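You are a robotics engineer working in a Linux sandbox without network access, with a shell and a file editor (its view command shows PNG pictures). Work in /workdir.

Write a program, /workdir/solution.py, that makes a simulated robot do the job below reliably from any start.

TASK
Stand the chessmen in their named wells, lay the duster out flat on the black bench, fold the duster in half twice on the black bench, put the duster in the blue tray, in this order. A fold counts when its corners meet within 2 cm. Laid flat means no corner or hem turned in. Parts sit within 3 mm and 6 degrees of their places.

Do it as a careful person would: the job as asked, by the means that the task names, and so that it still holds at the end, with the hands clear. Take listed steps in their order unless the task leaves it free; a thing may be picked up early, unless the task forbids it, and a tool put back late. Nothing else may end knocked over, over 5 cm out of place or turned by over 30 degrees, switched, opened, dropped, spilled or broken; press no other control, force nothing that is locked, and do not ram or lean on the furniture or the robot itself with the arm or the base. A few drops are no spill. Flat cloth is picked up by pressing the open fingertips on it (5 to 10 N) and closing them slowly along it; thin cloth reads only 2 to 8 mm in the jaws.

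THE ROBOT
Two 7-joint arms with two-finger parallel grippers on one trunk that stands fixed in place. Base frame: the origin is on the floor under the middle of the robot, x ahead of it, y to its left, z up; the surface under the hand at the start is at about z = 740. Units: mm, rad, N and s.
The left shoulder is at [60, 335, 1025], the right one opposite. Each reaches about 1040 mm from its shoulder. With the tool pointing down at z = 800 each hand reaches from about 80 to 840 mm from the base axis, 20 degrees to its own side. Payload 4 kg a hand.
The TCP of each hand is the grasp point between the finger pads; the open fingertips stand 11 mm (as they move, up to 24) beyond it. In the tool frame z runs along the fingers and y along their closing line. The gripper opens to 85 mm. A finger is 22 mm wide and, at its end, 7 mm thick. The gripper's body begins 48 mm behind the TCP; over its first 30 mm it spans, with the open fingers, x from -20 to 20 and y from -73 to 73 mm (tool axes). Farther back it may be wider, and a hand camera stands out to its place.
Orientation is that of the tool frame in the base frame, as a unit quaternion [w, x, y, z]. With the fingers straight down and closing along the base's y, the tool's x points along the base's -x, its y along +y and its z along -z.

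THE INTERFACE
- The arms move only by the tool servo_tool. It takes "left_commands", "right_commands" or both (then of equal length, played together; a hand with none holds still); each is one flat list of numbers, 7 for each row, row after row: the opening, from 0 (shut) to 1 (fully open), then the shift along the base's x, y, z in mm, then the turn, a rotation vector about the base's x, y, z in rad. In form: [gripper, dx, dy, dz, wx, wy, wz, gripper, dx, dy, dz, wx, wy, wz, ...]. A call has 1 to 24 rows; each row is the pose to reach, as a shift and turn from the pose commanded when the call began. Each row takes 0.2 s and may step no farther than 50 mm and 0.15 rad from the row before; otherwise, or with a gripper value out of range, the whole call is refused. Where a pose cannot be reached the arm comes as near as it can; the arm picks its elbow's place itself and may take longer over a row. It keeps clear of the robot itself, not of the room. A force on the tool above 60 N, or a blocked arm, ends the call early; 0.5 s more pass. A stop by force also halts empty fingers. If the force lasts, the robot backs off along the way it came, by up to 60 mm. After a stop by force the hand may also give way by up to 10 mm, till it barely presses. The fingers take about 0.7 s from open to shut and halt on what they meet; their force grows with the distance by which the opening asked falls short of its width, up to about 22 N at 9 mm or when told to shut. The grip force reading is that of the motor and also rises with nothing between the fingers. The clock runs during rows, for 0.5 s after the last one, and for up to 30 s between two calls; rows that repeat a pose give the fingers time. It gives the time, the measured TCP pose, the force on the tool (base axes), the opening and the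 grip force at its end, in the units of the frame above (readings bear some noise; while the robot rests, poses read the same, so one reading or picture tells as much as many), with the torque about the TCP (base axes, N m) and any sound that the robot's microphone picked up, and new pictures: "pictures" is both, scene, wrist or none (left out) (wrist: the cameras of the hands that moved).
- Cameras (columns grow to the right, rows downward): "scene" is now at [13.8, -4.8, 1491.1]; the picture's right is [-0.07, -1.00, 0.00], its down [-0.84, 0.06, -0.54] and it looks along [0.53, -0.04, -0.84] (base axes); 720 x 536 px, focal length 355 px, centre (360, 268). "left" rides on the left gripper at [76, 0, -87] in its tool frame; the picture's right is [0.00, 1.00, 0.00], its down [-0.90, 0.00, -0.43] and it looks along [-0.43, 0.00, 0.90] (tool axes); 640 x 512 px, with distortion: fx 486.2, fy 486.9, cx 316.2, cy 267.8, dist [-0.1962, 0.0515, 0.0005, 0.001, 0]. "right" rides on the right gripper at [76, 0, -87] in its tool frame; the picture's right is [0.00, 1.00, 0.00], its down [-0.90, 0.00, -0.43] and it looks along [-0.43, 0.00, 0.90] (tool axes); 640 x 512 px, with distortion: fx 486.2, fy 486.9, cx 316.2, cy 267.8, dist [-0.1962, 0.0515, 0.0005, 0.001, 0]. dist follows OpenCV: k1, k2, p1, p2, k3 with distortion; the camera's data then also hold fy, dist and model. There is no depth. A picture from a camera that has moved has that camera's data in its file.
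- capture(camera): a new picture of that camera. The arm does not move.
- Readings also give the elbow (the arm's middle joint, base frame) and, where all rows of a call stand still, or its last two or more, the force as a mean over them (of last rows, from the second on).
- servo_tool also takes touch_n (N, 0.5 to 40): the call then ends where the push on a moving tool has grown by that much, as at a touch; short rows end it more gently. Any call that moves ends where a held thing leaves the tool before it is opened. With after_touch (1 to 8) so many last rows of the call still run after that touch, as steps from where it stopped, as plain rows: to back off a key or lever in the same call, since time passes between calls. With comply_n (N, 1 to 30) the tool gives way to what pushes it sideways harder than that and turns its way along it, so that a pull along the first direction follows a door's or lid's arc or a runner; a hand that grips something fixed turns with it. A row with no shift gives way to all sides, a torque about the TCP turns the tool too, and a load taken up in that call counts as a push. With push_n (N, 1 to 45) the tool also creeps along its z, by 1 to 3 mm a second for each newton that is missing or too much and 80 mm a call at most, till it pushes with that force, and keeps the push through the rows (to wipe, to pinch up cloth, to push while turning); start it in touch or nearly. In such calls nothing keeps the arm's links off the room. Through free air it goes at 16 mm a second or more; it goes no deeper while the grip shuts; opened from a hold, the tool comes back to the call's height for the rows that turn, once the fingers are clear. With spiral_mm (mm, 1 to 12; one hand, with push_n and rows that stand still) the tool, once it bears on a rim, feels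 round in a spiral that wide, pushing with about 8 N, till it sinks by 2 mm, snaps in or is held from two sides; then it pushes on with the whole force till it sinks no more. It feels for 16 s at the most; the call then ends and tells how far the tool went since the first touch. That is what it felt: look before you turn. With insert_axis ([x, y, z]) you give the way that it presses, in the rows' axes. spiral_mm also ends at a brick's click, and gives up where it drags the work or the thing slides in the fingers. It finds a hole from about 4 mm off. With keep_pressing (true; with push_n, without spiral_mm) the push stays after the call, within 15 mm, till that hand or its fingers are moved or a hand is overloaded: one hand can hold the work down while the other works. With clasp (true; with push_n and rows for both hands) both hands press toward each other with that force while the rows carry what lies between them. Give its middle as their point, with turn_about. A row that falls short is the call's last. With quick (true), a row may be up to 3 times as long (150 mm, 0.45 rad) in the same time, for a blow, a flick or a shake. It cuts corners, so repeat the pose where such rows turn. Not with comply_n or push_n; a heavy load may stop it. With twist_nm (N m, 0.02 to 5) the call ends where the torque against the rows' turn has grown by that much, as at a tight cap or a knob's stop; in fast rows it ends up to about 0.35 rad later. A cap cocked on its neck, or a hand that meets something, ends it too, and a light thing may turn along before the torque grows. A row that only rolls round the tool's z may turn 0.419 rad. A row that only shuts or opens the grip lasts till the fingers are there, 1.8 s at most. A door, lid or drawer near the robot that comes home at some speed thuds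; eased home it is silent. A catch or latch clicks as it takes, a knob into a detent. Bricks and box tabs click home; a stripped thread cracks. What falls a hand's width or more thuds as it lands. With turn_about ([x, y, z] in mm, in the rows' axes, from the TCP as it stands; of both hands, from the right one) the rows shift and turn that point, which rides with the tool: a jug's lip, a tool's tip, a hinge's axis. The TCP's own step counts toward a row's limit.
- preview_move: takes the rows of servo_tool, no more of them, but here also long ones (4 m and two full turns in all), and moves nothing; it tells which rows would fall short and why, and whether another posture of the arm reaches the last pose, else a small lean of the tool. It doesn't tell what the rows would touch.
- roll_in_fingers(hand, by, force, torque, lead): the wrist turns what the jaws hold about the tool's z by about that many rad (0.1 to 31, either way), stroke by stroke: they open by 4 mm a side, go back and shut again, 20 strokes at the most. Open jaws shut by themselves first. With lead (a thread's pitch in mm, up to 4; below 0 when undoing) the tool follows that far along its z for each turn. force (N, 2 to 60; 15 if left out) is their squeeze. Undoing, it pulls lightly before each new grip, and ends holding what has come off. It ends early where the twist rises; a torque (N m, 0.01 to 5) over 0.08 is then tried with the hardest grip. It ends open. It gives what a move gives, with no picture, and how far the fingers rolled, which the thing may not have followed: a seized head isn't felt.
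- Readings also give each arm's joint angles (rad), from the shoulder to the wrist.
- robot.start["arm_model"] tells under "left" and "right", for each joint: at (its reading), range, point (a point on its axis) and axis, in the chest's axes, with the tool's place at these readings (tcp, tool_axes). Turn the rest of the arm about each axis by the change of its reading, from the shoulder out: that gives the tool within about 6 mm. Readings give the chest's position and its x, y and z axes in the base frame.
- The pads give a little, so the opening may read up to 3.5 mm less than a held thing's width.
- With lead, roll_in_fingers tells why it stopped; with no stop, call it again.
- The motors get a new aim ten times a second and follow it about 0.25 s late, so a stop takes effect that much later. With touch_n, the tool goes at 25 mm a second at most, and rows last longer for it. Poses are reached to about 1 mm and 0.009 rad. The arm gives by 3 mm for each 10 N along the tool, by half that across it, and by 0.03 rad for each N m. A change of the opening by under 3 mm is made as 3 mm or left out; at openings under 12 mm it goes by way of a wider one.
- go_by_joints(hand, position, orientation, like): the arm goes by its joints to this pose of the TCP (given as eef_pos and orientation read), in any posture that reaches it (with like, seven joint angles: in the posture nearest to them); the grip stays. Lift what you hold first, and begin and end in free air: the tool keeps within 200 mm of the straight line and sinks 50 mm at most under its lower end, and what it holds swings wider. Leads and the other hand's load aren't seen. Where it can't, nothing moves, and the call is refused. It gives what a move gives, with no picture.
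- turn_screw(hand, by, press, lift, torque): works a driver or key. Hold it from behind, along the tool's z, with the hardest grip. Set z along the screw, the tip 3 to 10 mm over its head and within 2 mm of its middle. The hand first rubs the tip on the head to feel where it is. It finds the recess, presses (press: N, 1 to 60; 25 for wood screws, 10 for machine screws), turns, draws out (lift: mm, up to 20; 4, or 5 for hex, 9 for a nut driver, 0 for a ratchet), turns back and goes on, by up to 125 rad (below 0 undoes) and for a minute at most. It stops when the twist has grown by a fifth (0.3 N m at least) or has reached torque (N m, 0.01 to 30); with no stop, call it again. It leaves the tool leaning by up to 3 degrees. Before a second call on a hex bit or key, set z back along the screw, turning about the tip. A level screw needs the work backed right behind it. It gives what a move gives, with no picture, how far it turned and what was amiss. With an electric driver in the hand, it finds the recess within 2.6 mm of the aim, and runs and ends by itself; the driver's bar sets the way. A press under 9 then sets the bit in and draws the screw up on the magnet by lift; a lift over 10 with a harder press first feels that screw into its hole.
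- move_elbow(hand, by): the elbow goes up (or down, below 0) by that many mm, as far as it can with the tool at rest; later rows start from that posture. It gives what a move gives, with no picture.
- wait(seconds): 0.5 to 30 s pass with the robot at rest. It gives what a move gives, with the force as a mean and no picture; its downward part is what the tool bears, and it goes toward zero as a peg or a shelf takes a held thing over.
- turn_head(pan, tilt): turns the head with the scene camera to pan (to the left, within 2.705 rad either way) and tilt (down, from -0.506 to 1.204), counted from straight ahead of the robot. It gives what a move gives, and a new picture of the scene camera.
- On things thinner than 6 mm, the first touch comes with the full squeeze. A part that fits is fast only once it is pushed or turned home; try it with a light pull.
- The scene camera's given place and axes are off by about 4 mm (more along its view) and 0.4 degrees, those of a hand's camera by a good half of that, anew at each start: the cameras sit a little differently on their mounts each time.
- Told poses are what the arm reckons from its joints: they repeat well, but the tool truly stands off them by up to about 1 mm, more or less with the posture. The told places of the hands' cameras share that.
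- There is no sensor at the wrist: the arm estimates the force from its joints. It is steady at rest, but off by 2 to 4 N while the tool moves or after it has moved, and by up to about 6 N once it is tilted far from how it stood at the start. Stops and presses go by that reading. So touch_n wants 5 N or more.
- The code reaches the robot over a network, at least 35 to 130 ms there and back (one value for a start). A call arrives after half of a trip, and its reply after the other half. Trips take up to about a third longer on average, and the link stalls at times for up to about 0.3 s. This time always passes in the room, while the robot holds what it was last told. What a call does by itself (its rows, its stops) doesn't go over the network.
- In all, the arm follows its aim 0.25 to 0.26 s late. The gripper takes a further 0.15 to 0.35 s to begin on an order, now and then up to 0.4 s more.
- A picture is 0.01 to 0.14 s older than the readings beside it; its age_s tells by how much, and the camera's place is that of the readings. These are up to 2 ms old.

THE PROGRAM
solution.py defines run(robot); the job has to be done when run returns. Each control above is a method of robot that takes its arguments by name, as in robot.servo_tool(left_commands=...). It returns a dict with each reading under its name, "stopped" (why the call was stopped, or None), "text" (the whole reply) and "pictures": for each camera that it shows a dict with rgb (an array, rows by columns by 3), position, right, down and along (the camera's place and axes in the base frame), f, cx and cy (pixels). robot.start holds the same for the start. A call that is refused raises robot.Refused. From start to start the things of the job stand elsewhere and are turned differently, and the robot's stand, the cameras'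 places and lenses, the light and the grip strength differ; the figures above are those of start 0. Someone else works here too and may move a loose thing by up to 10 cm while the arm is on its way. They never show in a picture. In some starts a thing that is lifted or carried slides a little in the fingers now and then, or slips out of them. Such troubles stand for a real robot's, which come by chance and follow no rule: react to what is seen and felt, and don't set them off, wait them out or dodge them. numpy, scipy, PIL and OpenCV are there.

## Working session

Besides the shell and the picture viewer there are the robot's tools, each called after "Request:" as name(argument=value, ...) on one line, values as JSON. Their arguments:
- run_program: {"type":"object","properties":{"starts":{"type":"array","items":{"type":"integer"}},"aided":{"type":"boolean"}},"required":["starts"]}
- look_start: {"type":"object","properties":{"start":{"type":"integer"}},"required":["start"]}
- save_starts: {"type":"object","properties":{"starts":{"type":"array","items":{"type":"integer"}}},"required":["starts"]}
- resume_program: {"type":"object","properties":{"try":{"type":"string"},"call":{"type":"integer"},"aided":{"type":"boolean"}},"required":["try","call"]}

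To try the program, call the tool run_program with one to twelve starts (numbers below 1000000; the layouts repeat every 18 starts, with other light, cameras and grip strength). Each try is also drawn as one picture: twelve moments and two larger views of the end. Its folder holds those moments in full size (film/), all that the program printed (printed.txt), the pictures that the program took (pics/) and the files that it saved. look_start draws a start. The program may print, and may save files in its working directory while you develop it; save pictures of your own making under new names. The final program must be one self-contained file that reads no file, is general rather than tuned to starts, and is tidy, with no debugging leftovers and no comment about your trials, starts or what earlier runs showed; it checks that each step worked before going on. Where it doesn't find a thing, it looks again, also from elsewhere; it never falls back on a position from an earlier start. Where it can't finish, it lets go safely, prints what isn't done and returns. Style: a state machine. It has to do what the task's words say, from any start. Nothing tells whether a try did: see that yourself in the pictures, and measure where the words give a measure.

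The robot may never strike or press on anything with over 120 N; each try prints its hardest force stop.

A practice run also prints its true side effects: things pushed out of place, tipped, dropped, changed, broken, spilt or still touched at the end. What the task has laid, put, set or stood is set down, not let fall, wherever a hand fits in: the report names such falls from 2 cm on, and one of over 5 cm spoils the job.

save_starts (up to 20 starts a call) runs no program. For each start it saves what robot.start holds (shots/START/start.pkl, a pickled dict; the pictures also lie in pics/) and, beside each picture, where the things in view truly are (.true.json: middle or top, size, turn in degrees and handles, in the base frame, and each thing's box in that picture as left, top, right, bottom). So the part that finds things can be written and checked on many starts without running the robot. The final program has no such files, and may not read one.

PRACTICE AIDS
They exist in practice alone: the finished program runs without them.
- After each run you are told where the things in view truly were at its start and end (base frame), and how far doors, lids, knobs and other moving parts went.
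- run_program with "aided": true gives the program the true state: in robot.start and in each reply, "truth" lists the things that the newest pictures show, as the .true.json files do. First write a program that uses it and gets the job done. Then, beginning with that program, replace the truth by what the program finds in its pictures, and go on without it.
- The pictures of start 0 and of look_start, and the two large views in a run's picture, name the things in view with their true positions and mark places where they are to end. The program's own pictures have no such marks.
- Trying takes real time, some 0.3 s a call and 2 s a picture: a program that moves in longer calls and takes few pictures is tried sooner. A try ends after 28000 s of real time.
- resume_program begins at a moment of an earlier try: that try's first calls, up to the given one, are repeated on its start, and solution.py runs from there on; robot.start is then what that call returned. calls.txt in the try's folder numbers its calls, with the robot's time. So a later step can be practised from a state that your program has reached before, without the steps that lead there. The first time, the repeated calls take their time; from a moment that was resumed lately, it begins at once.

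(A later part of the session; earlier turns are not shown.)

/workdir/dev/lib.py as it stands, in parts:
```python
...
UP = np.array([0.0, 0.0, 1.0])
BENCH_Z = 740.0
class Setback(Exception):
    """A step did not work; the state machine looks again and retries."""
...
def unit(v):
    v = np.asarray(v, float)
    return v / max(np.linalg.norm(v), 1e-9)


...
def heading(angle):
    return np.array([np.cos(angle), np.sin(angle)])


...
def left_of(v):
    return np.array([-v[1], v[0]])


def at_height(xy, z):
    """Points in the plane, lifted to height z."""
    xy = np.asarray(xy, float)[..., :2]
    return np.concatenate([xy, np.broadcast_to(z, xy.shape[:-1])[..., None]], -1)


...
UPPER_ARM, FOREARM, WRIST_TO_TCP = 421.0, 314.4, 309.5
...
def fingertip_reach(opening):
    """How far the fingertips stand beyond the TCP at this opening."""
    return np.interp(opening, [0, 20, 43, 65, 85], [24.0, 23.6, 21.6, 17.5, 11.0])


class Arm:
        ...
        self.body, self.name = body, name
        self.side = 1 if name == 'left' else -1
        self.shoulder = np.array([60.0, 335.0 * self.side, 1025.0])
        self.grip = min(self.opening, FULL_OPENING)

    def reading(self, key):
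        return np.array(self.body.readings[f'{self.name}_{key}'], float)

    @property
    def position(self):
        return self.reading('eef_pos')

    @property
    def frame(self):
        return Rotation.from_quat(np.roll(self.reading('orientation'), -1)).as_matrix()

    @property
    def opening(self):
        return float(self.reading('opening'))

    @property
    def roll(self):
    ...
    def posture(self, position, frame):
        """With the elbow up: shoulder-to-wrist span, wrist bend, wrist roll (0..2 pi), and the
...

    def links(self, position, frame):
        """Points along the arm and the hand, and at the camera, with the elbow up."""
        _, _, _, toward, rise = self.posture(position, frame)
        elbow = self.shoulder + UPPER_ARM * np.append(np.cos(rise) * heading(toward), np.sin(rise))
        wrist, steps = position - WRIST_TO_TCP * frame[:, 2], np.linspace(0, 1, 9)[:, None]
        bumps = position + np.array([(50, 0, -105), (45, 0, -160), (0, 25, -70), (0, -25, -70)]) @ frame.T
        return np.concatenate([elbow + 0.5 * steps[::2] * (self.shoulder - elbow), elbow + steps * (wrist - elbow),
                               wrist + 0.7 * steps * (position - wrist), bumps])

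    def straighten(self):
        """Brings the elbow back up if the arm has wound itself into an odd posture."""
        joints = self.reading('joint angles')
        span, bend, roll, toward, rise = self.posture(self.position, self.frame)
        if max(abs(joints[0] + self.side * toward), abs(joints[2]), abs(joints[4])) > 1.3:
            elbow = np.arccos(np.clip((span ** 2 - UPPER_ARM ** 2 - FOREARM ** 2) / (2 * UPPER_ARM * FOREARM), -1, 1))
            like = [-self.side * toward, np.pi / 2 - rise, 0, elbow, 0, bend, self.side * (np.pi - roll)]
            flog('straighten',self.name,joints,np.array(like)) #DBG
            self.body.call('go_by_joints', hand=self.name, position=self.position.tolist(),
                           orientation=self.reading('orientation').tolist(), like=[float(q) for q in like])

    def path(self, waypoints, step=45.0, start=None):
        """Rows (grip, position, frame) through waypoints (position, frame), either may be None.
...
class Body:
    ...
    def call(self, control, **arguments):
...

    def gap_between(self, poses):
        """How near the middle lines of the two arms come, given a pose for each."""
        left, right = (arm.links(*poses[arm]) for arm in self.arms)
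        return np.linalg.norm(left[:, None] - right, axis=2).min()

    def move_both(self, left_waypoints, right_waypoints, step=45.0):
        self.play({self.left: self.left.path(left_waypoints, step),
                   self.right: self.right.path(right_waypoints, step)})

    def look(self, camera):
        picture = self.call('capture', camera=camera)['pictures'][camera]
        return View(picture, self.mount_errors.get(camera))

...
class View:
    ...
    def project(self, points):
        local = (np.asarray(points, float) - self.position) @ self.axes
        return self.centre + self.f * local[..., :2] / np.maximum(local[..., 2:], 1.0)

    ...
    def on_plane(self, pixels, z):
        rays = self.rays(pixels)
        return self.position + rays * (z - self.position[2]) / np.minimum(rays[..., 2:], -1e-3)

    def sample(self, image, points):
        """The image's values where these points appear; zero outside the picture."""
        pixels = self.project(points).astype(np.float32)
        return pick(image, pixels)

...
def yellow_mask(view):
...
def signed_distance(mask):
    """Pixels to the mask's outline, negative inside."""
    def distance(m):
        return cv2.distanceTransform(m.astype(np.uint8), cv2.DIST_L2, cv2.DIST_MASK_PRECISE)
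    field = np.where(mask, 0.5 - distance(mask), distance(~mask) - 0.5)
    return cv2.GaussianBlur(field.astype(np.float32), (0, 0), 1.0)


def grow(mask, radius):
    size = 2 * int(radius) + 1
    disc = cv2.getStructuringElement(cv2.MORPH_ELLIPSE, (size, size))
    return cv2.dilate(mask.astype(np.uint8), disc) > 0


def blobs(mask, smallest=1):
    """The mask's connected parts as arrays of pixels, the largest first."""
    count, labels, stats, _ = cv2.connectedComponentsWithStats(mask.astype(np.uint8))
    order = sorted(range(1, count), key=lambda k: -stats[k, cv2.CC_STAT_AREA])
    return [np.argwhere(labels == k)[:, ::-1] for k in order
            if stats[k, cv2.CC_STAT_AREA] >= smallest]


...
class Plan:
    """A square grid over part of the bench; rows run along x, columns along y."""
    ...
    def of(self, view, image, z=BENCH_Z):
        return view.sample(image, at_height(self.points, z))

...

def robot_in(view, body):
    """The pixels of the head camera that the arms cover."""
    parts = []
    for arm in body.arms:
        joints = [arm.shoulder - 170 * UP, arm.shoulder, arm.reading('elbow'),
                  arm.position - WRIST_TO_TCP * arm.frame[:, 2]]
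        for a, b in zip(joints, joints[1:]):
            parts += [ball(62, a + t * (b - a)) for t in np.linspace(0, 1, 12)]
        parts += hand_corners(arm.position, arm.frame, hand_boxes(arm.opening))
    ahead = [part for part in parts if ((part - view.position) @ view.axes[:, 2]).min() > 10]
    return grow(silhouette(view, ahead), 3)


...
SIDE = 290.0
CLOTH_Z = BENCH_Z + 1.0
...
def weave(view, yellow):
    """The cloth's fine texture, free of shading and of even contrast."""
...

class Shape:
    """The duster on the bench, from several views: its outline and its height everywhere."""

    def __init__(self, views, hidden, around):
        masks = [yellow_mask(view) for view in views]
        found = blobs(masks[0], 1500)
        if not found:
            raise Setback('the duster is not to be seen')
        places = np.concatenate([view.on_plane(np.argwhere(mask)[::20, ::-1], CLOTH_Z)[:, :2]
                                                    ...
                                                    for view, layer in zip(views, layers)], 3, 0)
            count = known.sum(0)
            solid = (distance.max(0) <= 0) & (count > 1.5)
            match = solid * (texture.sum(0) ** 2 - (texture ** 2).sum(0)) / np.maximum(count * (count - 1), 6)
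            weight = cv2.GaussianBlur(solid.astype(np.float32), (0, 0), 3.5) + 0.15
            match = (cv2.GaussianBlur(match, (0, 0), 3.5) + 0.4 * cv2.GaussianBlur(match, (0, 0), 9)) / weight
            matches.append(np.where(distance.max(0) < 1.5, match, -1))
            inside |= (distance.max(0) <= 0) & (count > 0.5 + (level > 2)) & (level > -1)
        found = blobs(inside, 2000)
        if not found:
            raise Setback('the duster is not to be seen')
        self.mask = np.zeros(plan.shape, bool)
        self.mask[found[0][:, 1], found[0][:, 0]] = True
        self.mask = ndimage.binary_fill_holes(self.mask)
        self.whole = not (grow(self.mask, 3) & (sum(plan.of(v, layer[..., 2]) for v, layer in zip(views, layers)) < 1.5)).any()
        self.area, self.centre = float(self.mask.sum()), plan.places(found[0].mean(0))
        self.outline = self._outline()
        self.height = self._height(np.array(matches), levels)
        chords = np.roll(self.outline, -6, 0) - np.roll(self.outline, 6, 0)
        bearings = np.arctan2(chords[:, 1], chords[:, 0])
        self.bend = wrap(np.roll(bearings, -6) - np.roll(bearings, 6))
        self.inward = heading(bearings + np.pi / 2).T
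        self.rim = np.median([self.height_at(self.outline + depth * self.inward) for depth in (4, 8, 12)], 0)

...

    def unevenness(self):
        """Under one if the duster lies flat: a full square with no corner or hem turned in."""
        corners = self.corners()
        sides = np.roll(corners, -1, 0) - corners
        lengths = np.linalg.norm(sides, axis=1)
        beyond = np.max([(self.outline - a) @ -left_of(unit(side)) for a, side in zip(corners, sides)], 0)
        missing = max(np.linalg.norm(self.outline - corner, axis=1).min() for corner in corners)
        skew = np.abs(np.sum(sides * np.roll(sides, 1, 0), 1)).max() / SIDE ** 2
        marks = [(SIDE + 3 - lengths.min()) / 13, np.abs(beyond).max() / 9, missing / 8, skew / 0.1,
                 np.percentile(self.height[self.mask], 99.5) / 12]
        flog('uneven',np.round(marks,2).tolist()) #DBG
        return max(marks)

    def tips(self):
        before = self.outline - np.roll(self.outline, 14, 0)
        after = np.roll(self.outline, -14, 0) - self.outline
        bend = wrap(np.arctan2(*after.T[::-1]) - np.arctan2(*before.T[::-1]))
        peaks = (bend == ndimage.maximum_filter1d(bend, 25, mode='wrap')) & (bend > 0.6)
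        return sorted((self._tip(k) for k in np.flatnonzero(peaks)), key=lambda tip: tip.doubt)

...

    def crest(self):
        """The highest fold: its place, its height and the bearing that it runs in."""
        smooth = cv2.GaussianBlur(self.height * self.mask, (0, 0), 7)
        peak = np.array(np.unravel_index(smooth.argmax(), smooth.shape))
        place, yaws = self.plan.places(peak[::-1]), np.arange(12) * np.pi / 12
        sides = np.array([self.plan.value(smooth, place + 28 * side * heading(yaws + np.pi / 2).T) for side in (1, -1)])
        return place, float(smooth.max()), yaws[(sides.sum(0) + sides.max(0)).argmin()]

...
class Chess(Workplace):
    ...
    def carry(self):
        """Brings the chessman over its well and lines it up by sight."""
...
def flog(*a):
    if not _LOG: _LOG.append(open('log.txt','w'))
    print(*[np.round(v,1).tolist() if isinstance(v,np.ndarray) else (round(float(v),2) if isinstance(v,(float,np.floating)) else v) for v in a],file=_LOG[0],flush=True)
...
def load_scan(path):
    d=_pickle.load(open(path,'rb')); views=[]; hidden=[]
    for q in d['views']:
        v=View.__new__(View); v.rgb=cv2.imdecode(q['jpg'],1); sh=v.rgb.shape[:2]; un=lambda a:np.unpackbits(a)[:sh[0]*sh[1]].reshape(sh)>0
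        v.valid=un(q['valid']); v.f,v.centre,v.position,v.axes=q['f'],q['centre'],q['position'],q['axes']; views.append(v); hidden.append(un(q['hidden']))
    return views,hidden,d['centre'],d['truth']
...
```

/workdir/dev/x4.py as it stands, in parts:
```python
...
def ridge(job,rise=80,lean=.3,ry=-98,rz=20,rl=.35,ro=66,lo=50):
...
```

```bash
cd /workdir; cp -r src dev/src_v3; tail -4 runs/035_start10/trace.txt | cut -c1-260; grep -a -E "short|fix hang" runs/035_start10/log.txt | cut -c1-300; echo; grep -a -E "^tray|^lane| spread|pinched|stretched" runs/035_start4/log.txt | cut -c1-150; awk '{for(i=1;i<=NF;i++) if($i=="F"){f=sqrt($(i+1)^2+$(i+2)^2); if(f>6.5) {print substr($0,1,200); break}}}' runs/035_start4/trace.txt | sed 's/ q [-0-9. ]*//g' | head; cat dev/x14.py dev/xf.py
```

```text
317 602.5 servo_t |l 450.2 379.7 1000.0 F 1.6 -1.3 -0.1 o 44.5 q 0.1 0.1 0.3 1.9 -0.0 0.9 0.1 |r 392.2 76.7 1068.1 F -1.4 1.3 -0.4 o 85.1 q 1.8 0.6 1.0 1.4 0.1 1.2 -1.0 
318 602.5 capture camera=right |l 450.2 379.7 1000.0 F 1.6 -1.3 -0.1 o 44.5 q 0.1 0.1 0.3 1.9 -0.0 0.9 0.1 |r 392.2 76.7 1068.1 F -1.4 1.3 -0.4 o 85.1 q 1.8 0.6 1.0 1.4 0.1 1.2 -1.0 
319 612.6 servo_t |l 450.2 379.7 1000.0 F -0.6 -1.1 0.5 o 44.5 q 0.1 0.1 0.3 1.9 -0.0 0.9 0.1 |r 620.9 3.0 871.9 F -1.3 0.7 -0.2 o 44.1 q 0.7 1.0 0.6 0.9 -0.5 1.4 -0.3 
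320 617.2 servo_t |l 373.7 31.5 880.6 F 1.2 -1.0 -0.1 o 44.5 q 0.3 0.6 -0.7 1.8 0.5 0.9 -1.2 |r 620.9 2.6 871.5 F -0.5 1.2 -0.2 o 44.1 q 0.7 1.0 0.5 0.9 -0.5 1.4 -0.3 
short left [431.1, 45.7, 1144.5] [422.0, 57.0, 1144.0] [-0.2, -0.2, 5.0] [0.4, 0.4, -0.4, 1.1, 0.2, 1.7, -1.5] stopped in row 13 (right hand): the held thing left the tool; the commanded pose is now the measured one
 fix hang 1.62 0.36 [522.0, -55.5] -90 0.3 0
short left [373.7, 31.5, 880.6] [368.1, 3.5, 871.4] [-0.2, 1.1, -0.5] [0.3, 0.6, -0.7, 1.8, 0.5, 0.9, -1.2] None

tray view [439.1, -330.6, 0.0] 1.0 140
tray view [440.8, -328.7, 0.0] 1.0 121
tray view [438.7, -326.7, 0.0] 1.0 140
tray view [437.1, -329.0, 0.0] 1.0 122
tray [1.3, 0.8, 0.6] [-0.5, 0.3, -0.5] [438.8, -328.8, 0.0] 0.1 front 222.0
lane [468.0, -47.0, 0.0] 0.0 -246.0 216.8 0.51
 spread 20.61 0.98 c- ([431.0, -16.0], 10.4)
  pinched left [449.6, 20.0] 56 5.4
 spread 11.29 2.9 cc- ([458.0, -118.0], 0.8) ([665.0, 13.0], 9.1)
  pinched left [630.3, -7.6] 56 2.4
  pinched right [488.2, -92.1] 56 2.0
  stretched 277.7 4.25 2.4 2.0
 spread 1.69 3.92 CH+ ([384.0, -49.0], 0.8) ([522.0, -164.0], 2.9)
  pinched left [416.5, -35.7] 44 2.0
  pinched right [541.2, -139.8] 44 2.7
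  stretched 183.11 3.35 2.0 2.7
 spread 5.22 3.56 CH+ ([261.0, 56.0], 4.8) ([253.0, -119.0], 2.3)
  pinched left [293.6, 42.1] 44 2.0
  pinched right [284.0, -119.9] 44 2.0
  stretched 173.44 5.12 2.0 2.0
 spread 11.58 4.08 CH+ ([456.0, 70.0], 10.2) ([282.0, 37.0], 3.2)
  pinched left [444.6, 36.7] 44 2.0
  pinched right [292.4, 8.4] 44 2.0
  stretched 160.62 4.66 2.0 2.0
 spread 2.61 1.84 HC- ([540.0, -149.0], 0.8) ([536.0, 88.0], 0.9)
  pinched left [505.1, 71.5] 44 2.0
  pinched right [509.0, -149.1] 44 2.0
  stretched 231.9 4.55 2.0 2.0
 spread -2.64 2.33 CC+ ([369.0, 78.0], 1.3) ([360.0, -208.0], 1.4)
  pinched left [398.7, 60.3] 44 2.0
  pinched right [391.3, -191.5] 44 2.0
  stretched 263.6 4.15 2.0 2.0
 spread 0.59 1.82 CC- ([588.0, 105.0], 0.6) ([297.0, 102.0], 1.1)
  pinched left [317.6, 73.4] 44 2.4
  pinched right [570.8, 74.2] 44 2.0
  stretched 263.9 3.6 2.0 2.0
  pinched left [611.2, -41.9] 44 2.0
  pinched right [350.4, -41.1] 44 2.4
  pinched left [467.6, 4.2] 70 8.5
  pinched right [468.8, -108.9] 70 13.3
class Both(Cloth,Chess): pass
def setup14(robot):
    job=Both(robot); b=job.body; L,R=b.arms
    b.mount_errors={'left':np.array([2.33,-2.77,1.62,*np.radians([.07,.17,.07])]),'right':np.array([1.4,-3,-1.8,*np.radians([.02,-.09,.01])])}
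    job.tray=Tray(441.1,-330,0); job.stand=Stand(528.5,270.6,np.radians(329.54)); job.front=220; job.choose_lane()
    return job,b,L,R
SHOTS=[]
def shot(b,arm,txt=''):
    v=b.look(arm.name); c=v.project(arm.position+20*arm.frame[:,2]).astype(int)
    im=cv2.copyMakeBorder(v.rgb,200,200,200,200,0)[c[1]+200-150:c[1]+200+90,c[0]+200-150:c[0]+200+150].copy()
    cv2.putText(im,f'{txt} o{arm.opening:.1f} z{arm.position[2]:.1f} F{arm.reading("contact_force")[2]:.0f}',(3,14),0,.45,(255,0,0),1); SHOTS.append(im)
def trial(job,arm,xy,yaw,opening,force,steps,anchor=(0,0),film=True):
    b=job.body; h=Hold(arm,np.array(xy,float),heading(yaw),opening,anchor); arm.grip=opening
    arm.move(h.pose(60)); job.glide({arm:[h.pose(5)]},14); job.press([h],force)
    if film: shot(b,arm,'press')
    last=opening
    for group in steps:
        b.servo({arm:[[o/85,*h.anchor*(last-o)/2,0,0,0,0] for o in group]},push_n=force); last=arm.grip=group[-1]
        if film: shot(b,arm,str(last))
    arm.shift(20*UP,step=7); o=arm.opening
    if film: shot(b,arm,'up')
    arm.shift(-16*UP,step=7); job.press([h],5)
    b.servo({arm:[[o_/85,*-h.anchor*o_/2,0,0,0,0] for o_ in np.linspace(14,opening+2,3)]},push_n=5); arm.grip=opening+2
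    arm.shift(30*UP,step=15)
    if film: shot(b,arm,'after')
    return o
FILM=[]
def scene(job,txt=''):
    v=job.body.look('scene'); t=true_duster(job.body)
    c=v.project([500,-60,800]).astype(int); im=cv2.resize(cv2.copyMakeBorder(v.rgb,200,200,200,200,0)[c[1]+200-100:c[1]+200+100,c[0]+200-130:c[0]+200+130],None,fx=1.5,fy=1.5,interpolation=cv2.INTER_CUBIC)
    cv2.putText(im,txt,(3,14),0,.5,(0,255,0),1); FILM.append(im)
def fold_pose(hold,xy,rise,travel,lean):
    axis=at_height(left_of(travel),0)
    frame=turn(lean*axis)@tool_frame(hold.yaw+hold.turn)
    tip=at_height(xy,BENCH_Z+rise)
    return tip-24*frame[:,2],frame
def fold_lay(job,holds,middle,travel,end,lean=0.6,ell=125):
    """middle: centre of holds now; end: distance along travel where the crease ends"""
    prof=[(0,60,0),(0,ell+25,0),(end-200,ell+25,0),(end-165,ell-10,.1),(end-90,ell-62,.5),(end-30,28,.9),(end,8,1)]
    for k,part in enumerate((prof[:3],prof[3:5],prof[5:])):
        job.glide({h.arm:[fold_pose(h,h.place+a*travel,r,travel,lean*f) for a,r,f in part] for h in holds},20)
        scene(job,f'lay{k}')
    for h in holds: h.arm.grip=16
    job.body.servo({h.arm:[[16/85,0,0,0,0,0,0]]*2 for h in holds})
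    job.glide({h.arm:[(h.arm.position+at_height(28*travel,4),h.arm.frame),(h.arm.position+at_height(45*travel,40),h.arm.frame),(h.arm.position+at_height(45*travel,140),tool_frame(h.yaw+h.turn))] for h in holds},14)
def wide_pinch(job,holds,force=7):
    b=job.body
    job.hover(holds)
    job.glide({h.arm:[h.pose(35)] for h in holds}); job.glide({h.arm:[h.pose(8)] for h in holds},9); job.press(holds,force)
    rows={h.arm:[[o/85,0,0,0,0,0,0] for o in [*np.linspace(h.opening,14,int(h.opening/9))[1:],0]] for h in holds}
    for h in holds: h.arm.grip=0
    b.servo(rows,push_n=force)
    b.servo({h.arm:[[0,0,0,r,0,0,0] for r in (5,10,15)] for h in holds})
    for h in holds: shot(b,h.arm,'pinched'); log('wide',h.arm.opening)
def wide_unpinch(job,holds,force=5):
    b=job.body; job.press(holds,force)
    b.servo({h.arm:[[o/85,0,0,0,0,0,0] for o in np.linspace(14,h.opening,int(h.opening/12))] for h in holds},push_n=force)
    for h in holds: h.arm.grip=h.opening
    b.servo({h.arm:[[h.opening/85,0,0,r,0,0,0] for r in (10,25,60,100,140)] for h in holds})
```

```bash
cd /workdir && python3 - <<'E'
s=open('src/h_duster.py').read()
old=s[s.index('class Shape:'):s.index("        found = blobs(inside, 2000)")]
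new='''class Stereo:
    """Several views of the duster; `hidden` marks for each what the fingers cover."""

    def __init__(self, views, hidden):
        self.views, self.masks = views, [yellow_mask(view) for view in views]
        self.layers = [np.dstack([weave(view, mask), signed_distance(mask | covered | ~view.valid),
                                  view.valid & ~covered]).astype(np.float32)
                       for view, mask, covered in zip(views, self.masks, hidden)]

    def compare(self, points):
        """For each point: how well the views agree on the weave there, how many pixels it lies
        outside the duster in any of them, and how many of them show it."""
        texture, outside, known = np.moveaxis(
            [view.sample(layer, points) for view, layer in zip(self.views, self.layers)], -1, 0)
        count, outside = known.sum(0), outside.max(0)
        agreement = (texture.sum(0) ** 2 - (texture ** 2).sum(0)) / np.maximum(count * (count - 1), 6)
        return agreement * ((outside <= 0) & (count > 1.5)), outside, count

    def crest(self, apex, along, longest):
        """The far end of the ridge that slopes down from `apex`, about in the direction `along`."""
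        droops, sides = np.meshgrid(np.arange(0.05, 0.85, 0.0125), np.arange(-0.35, 0.35, 0.008), indexing='ij')
        ways = at_height(np.cos(droops)[..., None] * (along + sides[..., None] * left_of(along)), -np.sin(droops))
        agreement = self.compare(apex + np.arange(75, 125.0)[:, None, None, None] * ways)[0].mean(0)
        agreement = ndimage.gaussian_filter(agreement, (1, 2.5))
        if agreement.max() < 0.2:
            raise Setback('the duster rose in no ridge')
        peaks = (agreement == ndimage.maximum_filter(agreement, 5)) & (agreement > 0.7 * agreement.max())
        line = apex + np.arange(110, longest)[:, None] * ways[tuple(np.argwhere(peaks)[0])]
        flog('  crest agreement',agreement.max(),agreement[peaks]) #DBG
        return line[max(np.cumprod(self.compare(line - 3 * UP)[1] < 2).sum() - 1, 0)]


class Shape:
    """The duster on the bench, from several views: its outline and its height everywhere."""

    def __init__(self, stereo, around):
        places = np.concatenate([view.on_plane(np.argwhere(mask)[::20, ::-1], CLOTH_Z)[:, :2]
                                 for view, mask in zip(stereo.views, stereo.masks)])
        places = places[np.abs(places - around).max(1) < 330]
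        if len(places) < 100:
            raise Setback('the duster is not to be seen')
        self.plan = plan = Plan(np.round(places.min(0)) - 25, np.round(places.max(0)) + 25, 1.0)
        levels = np.cumsum(np.linspace(1.2, 2.6, 42)) - 5.2
        matches, inside = [], np.zeros(plan.shape, bool)
        for level in levels:
            match, outside, count = stereo.compare(at_height(plan.points, CLOTH_Z + level))
            weight = cv2.GaussianBlur(np.float32((outside <= 0) & (count > 1.5)), (0, 0), 3.5) + 0.15
            match = (cv2.GaussianBlur(match, (0, 0), 3.5) + 0.4 * cv2.GaussianBlur(match, (0, 0), 9)) / weight
            matches.append(np.where(outside < 1.5, match, -1))
            inside |= (outside <= 0) & (count > 0.5 + (level > 2)) & (level > -1)
'''
s=s.replace(old,new)
s=s.replace("""        self.whole = not (grow(self.mask, 3) & (sum(plan.of(v, layer[..., 2]) for v, layer in zip(views, layers)) < 1.5)).any()
""","")
old=s[s.index('    def unevenness'):s.index('    def tips')]
new='''    def untidiness(self, folds):
        """Under one if the duster lies flat, or neatly folded in half so many times: its outline
        is then a full rectangle of the right size, and nothing stands up."""
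        corners = self.corners()
        sides = np.roll(corners, -1, 0) - corners
        lengths = np.linalg.norm(sides, axis=1)
        beyond = np.max([(self.outline - a) @ -left_of(unit(side)) for a, side in zip(corners, sides)], 0)
        missing = max(np.linalg.norm(self.outline - corner, axis=1).min() for corner in corners)
        skew = np.abs(np.sum(sides * np.roll(sides, 1, 0), 1) / (lengths * np.roll(lengths, 1))).max()
        wanted = (SIDE + 3) / np.array([(1, 1, 1, 1), (2, 2, 1, 1), (2, 2, 2, 2)][folds])
        marks = [np.abs(np.sort(lengths) - wanted).max() / (13, 11, 12)[folds], np.abs(beyond).max() / (9, 10, 12)[folds],
                 missing / (8, 12, 14)[folds], skew / (0.1, 0.12, 0.18)[folds],
                 np.percentile(self.height[self.mask], 99.5) / (12, 24, 36)[folds]]
        flog('  untidy',folds,np.round(marks,2).tolist(),lengths) #DBG
        return max(marks)

    def has_moved(self, view, hidden):
        """Whether a new view shows the duster elsewhere."""
        cells, heights = self.plan.points[self.mask], self.height[self.mask]
        points = np.concatenate([at_height(cells, CLOTH_Z + share * heights) for share in (0, 0.5, 1)])
        pixels = np.round(view.project(points)).astype(int)
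        pixels = pixels[((pixels >= 0) & (pixels < view.valid.shape[::-1])).all(1)]
        expected = np.zeros(view.valid.shape, bool)
        expected[pixels[:, 1], pixels[:, 0]] = True
        expected, yellow, clear = grow(expected, 3), yellow_mask(view), view.valid & ~grow(hidden, 14)
        wrong = (expected & ~grow(yellow, 16)) | (yellow & ~grow(expected, 12))
        flog('  moved?',np.sum(wrong & clear)/max(np.sum(expected & clear),1),np.sum(expected & clear)) #DBG
        return np.sum(wrong & clear) > 0.08 * np.sum(expected & clear) + 1500

'''
s=s.replace(old,new)
s=s[:s.index('    def crest(self):')].rstrip()+'\n'
open('src/h_duster.py','w').write(s)

s=open('src/g_hand.py').read()
s=s.replace('''def robot_in(view, body):
    """The pixels of the head camera that the arms cover."""
    parts = []
    for arm in body.arms:''','''def arms_in(view, arms):
    """The pixels that these arms cover in the view of a camera that they do not carry."""
    parts = []
    for arm in arms:''')
open('src/g_hand.py','w').write(s)

s=open('src/b_arm.py').read()
s=s.replace('''    def links(self, position, frame):
        """Points along the arm and the hand, and at the camera, with the elbow up."""
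        _, _, _, toward, rise = self.posture(position, frame)
        elbow = self.shoulder + UPPER_ARM * np.append(np.cos(rise) * heading(toward), np.sin(rise))
''','''    def high_elbow(self, position, frame):
        _, _, _, toward, rise = self.posture(position, frame)
        return self.shoulder + UPPER_ARM * np.append(np.cos(rise) * heading(toward), np.sin(rise))

    def links(self, position, frame):
        """Points along the arm and the hand, and at the camera, with the elbow up."""
        elbow = self.high_elbow(position, frame)
''')
s=s.replace('''    def straighten(self):''','''    def raise_elbow(self):
        """Swings the elbow up, out of the other arm's way, if it has drifted aside."""
        if np.linalg.norm(self.reading('elbow') - self.high_elbow(self.position, self.frame)) > 45:
            before=self.reading('elbow') #DBG
            self.body.call('move_elbow', hand=self.name, by=150)
            flog('  elbow',self.name,before,self.reading('elbow'),self.high_elbow(self.position, self.frame)) #DBG

    def straighten(self):''')
s=s.replace('''    @property
    def roll(self):''','''    @property
    def fingertips(self):
        return self.position + fingertip_reach(self.opening) * self.frame[:, 2]

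    @property
    def roll(self):''')
s=s.replace('''    def gap_between(self, poses):''','''    def other(self, arm):
        return self.left if arm is self.right else self.right

    def gap_between(self, poses):''')
old=s[s.index('    def move_both'):s.index('    def look(self')]
s=s.replace(old,'')
open('src/b_arm.py','w').write(s)
E
cat > dev/t.py <<'E'
import sys; sys.path.insert(0,'dev')
from lib import *
views,hidden,more,_=load_scan('runs/042_start4/ridge.pkl')
st=Stereo(views,hidden)
for h in (24,30,36):
    print(st.crest(np.array([468,14,BENCH_Z+100+h]),np.array([0,-1.]),152))
for p in ('039_start4/scan00','040_start4/scan00','041_start4/scan00','042_start4/scan00','037_start4/scan00','043_start4/scan01','044_start4/scan01','045_start4/scan01'):
    views,hidden,c,t=load_scan(f'runs/{p}.pkl'); s=Shape(Stereo(views,hidden),c); C=np.array(t['own_corners']); flog(p,np.linalg.norm(C[:,None]-C,axis=2).max()); s.untidiness(2)
E
dev/build.sh && python3 dev/t.py && cat log.txt; grep -c "" runs/034_start*/log.txt | head -0; ls runs/034_start0
```

```text
[ 461.99365087 -116.57280709  816.33720476]
[ 462.02599839 -115.86960015  815.09201373]
[ 462.03543839 -115.66438274  813.36496309]
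  crest agreement 0.75 [0.699999988079071, 0.6000000238418579]
  crest agreement 0.8 [0.800000011920929, 0.6000000238418579]
  crest agreement 0.82 [0.800000011920929, 0.6000000238418579]
039_start4/scan00 20.42
  untidy 2 [0.58, 0.43, 0.4, 0.45, 0.66] [145.3, 142.4, 139.5, 144.1]
040_start4/scan00 22.41
  untidy 2 [0.88, 0.81, 0.89, 0.83, 0.52] [153.6, 157.0, 140.5, 142.3]
041_start4/scan00 22.49
  untidy 2 [0.56, 0.46, 0.5, 0.33, 0.42] [152.9, 153.3, 142.6, 148.6]
042_start4/scan00 11.0
  untidy 2 [0.27, 0.26, 0.32, 0.16, 0.34] [149.0, 149.7, 146.5, 145.3]
037_start4/scan00 42.25
  untidy 2 [0.6, 0.27, 0.32, 0.23, 0.66] [149.8, 142.0, 139.4, 143.0]
043_start4/scan01 15.65
  untidy 2 [0.43, 0.55, 0.67, 0.41, 0.5] [145.4, 142.7, 146.0, 151.7]
044_start4/scan01 12.69
  untidy 2 [0.28, 0.23, 0.23, 0.14, 0.5] [146.4, 143.8, 143.2, 146.1]
045_start4/scan01 4.58
  untidy 2 [0.31, 0.17, 0.22, 0.29, 0.48] [146.8, 146.5, 142.8, 143.9]
calls.txt
film
film.png
log.txt
pics
printed.txt
scan00.pkl
scan00.png
scan01.pkl
scan01.png
scan02.pkl
scan02.png
scan03.pkl
scan03.png
scan04.pkl
scan04.png
scan05.pkl
scan05.png
scan06.pkl
scan06.png
scan07.pkl
scan07.png
scan08.pkl
scan08.png
scan09.pkl
scan09.png
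scan10.pkl
scan10.png
scan11.pkl
scan11.png
scan12.pkl
scan12.png
scan13.pkl
scan13.png
scan14.pkl
scan14.png
scan15.pkl
scan15.png
scan16.pkl
scan16.png
solution.py
trace.txt
```

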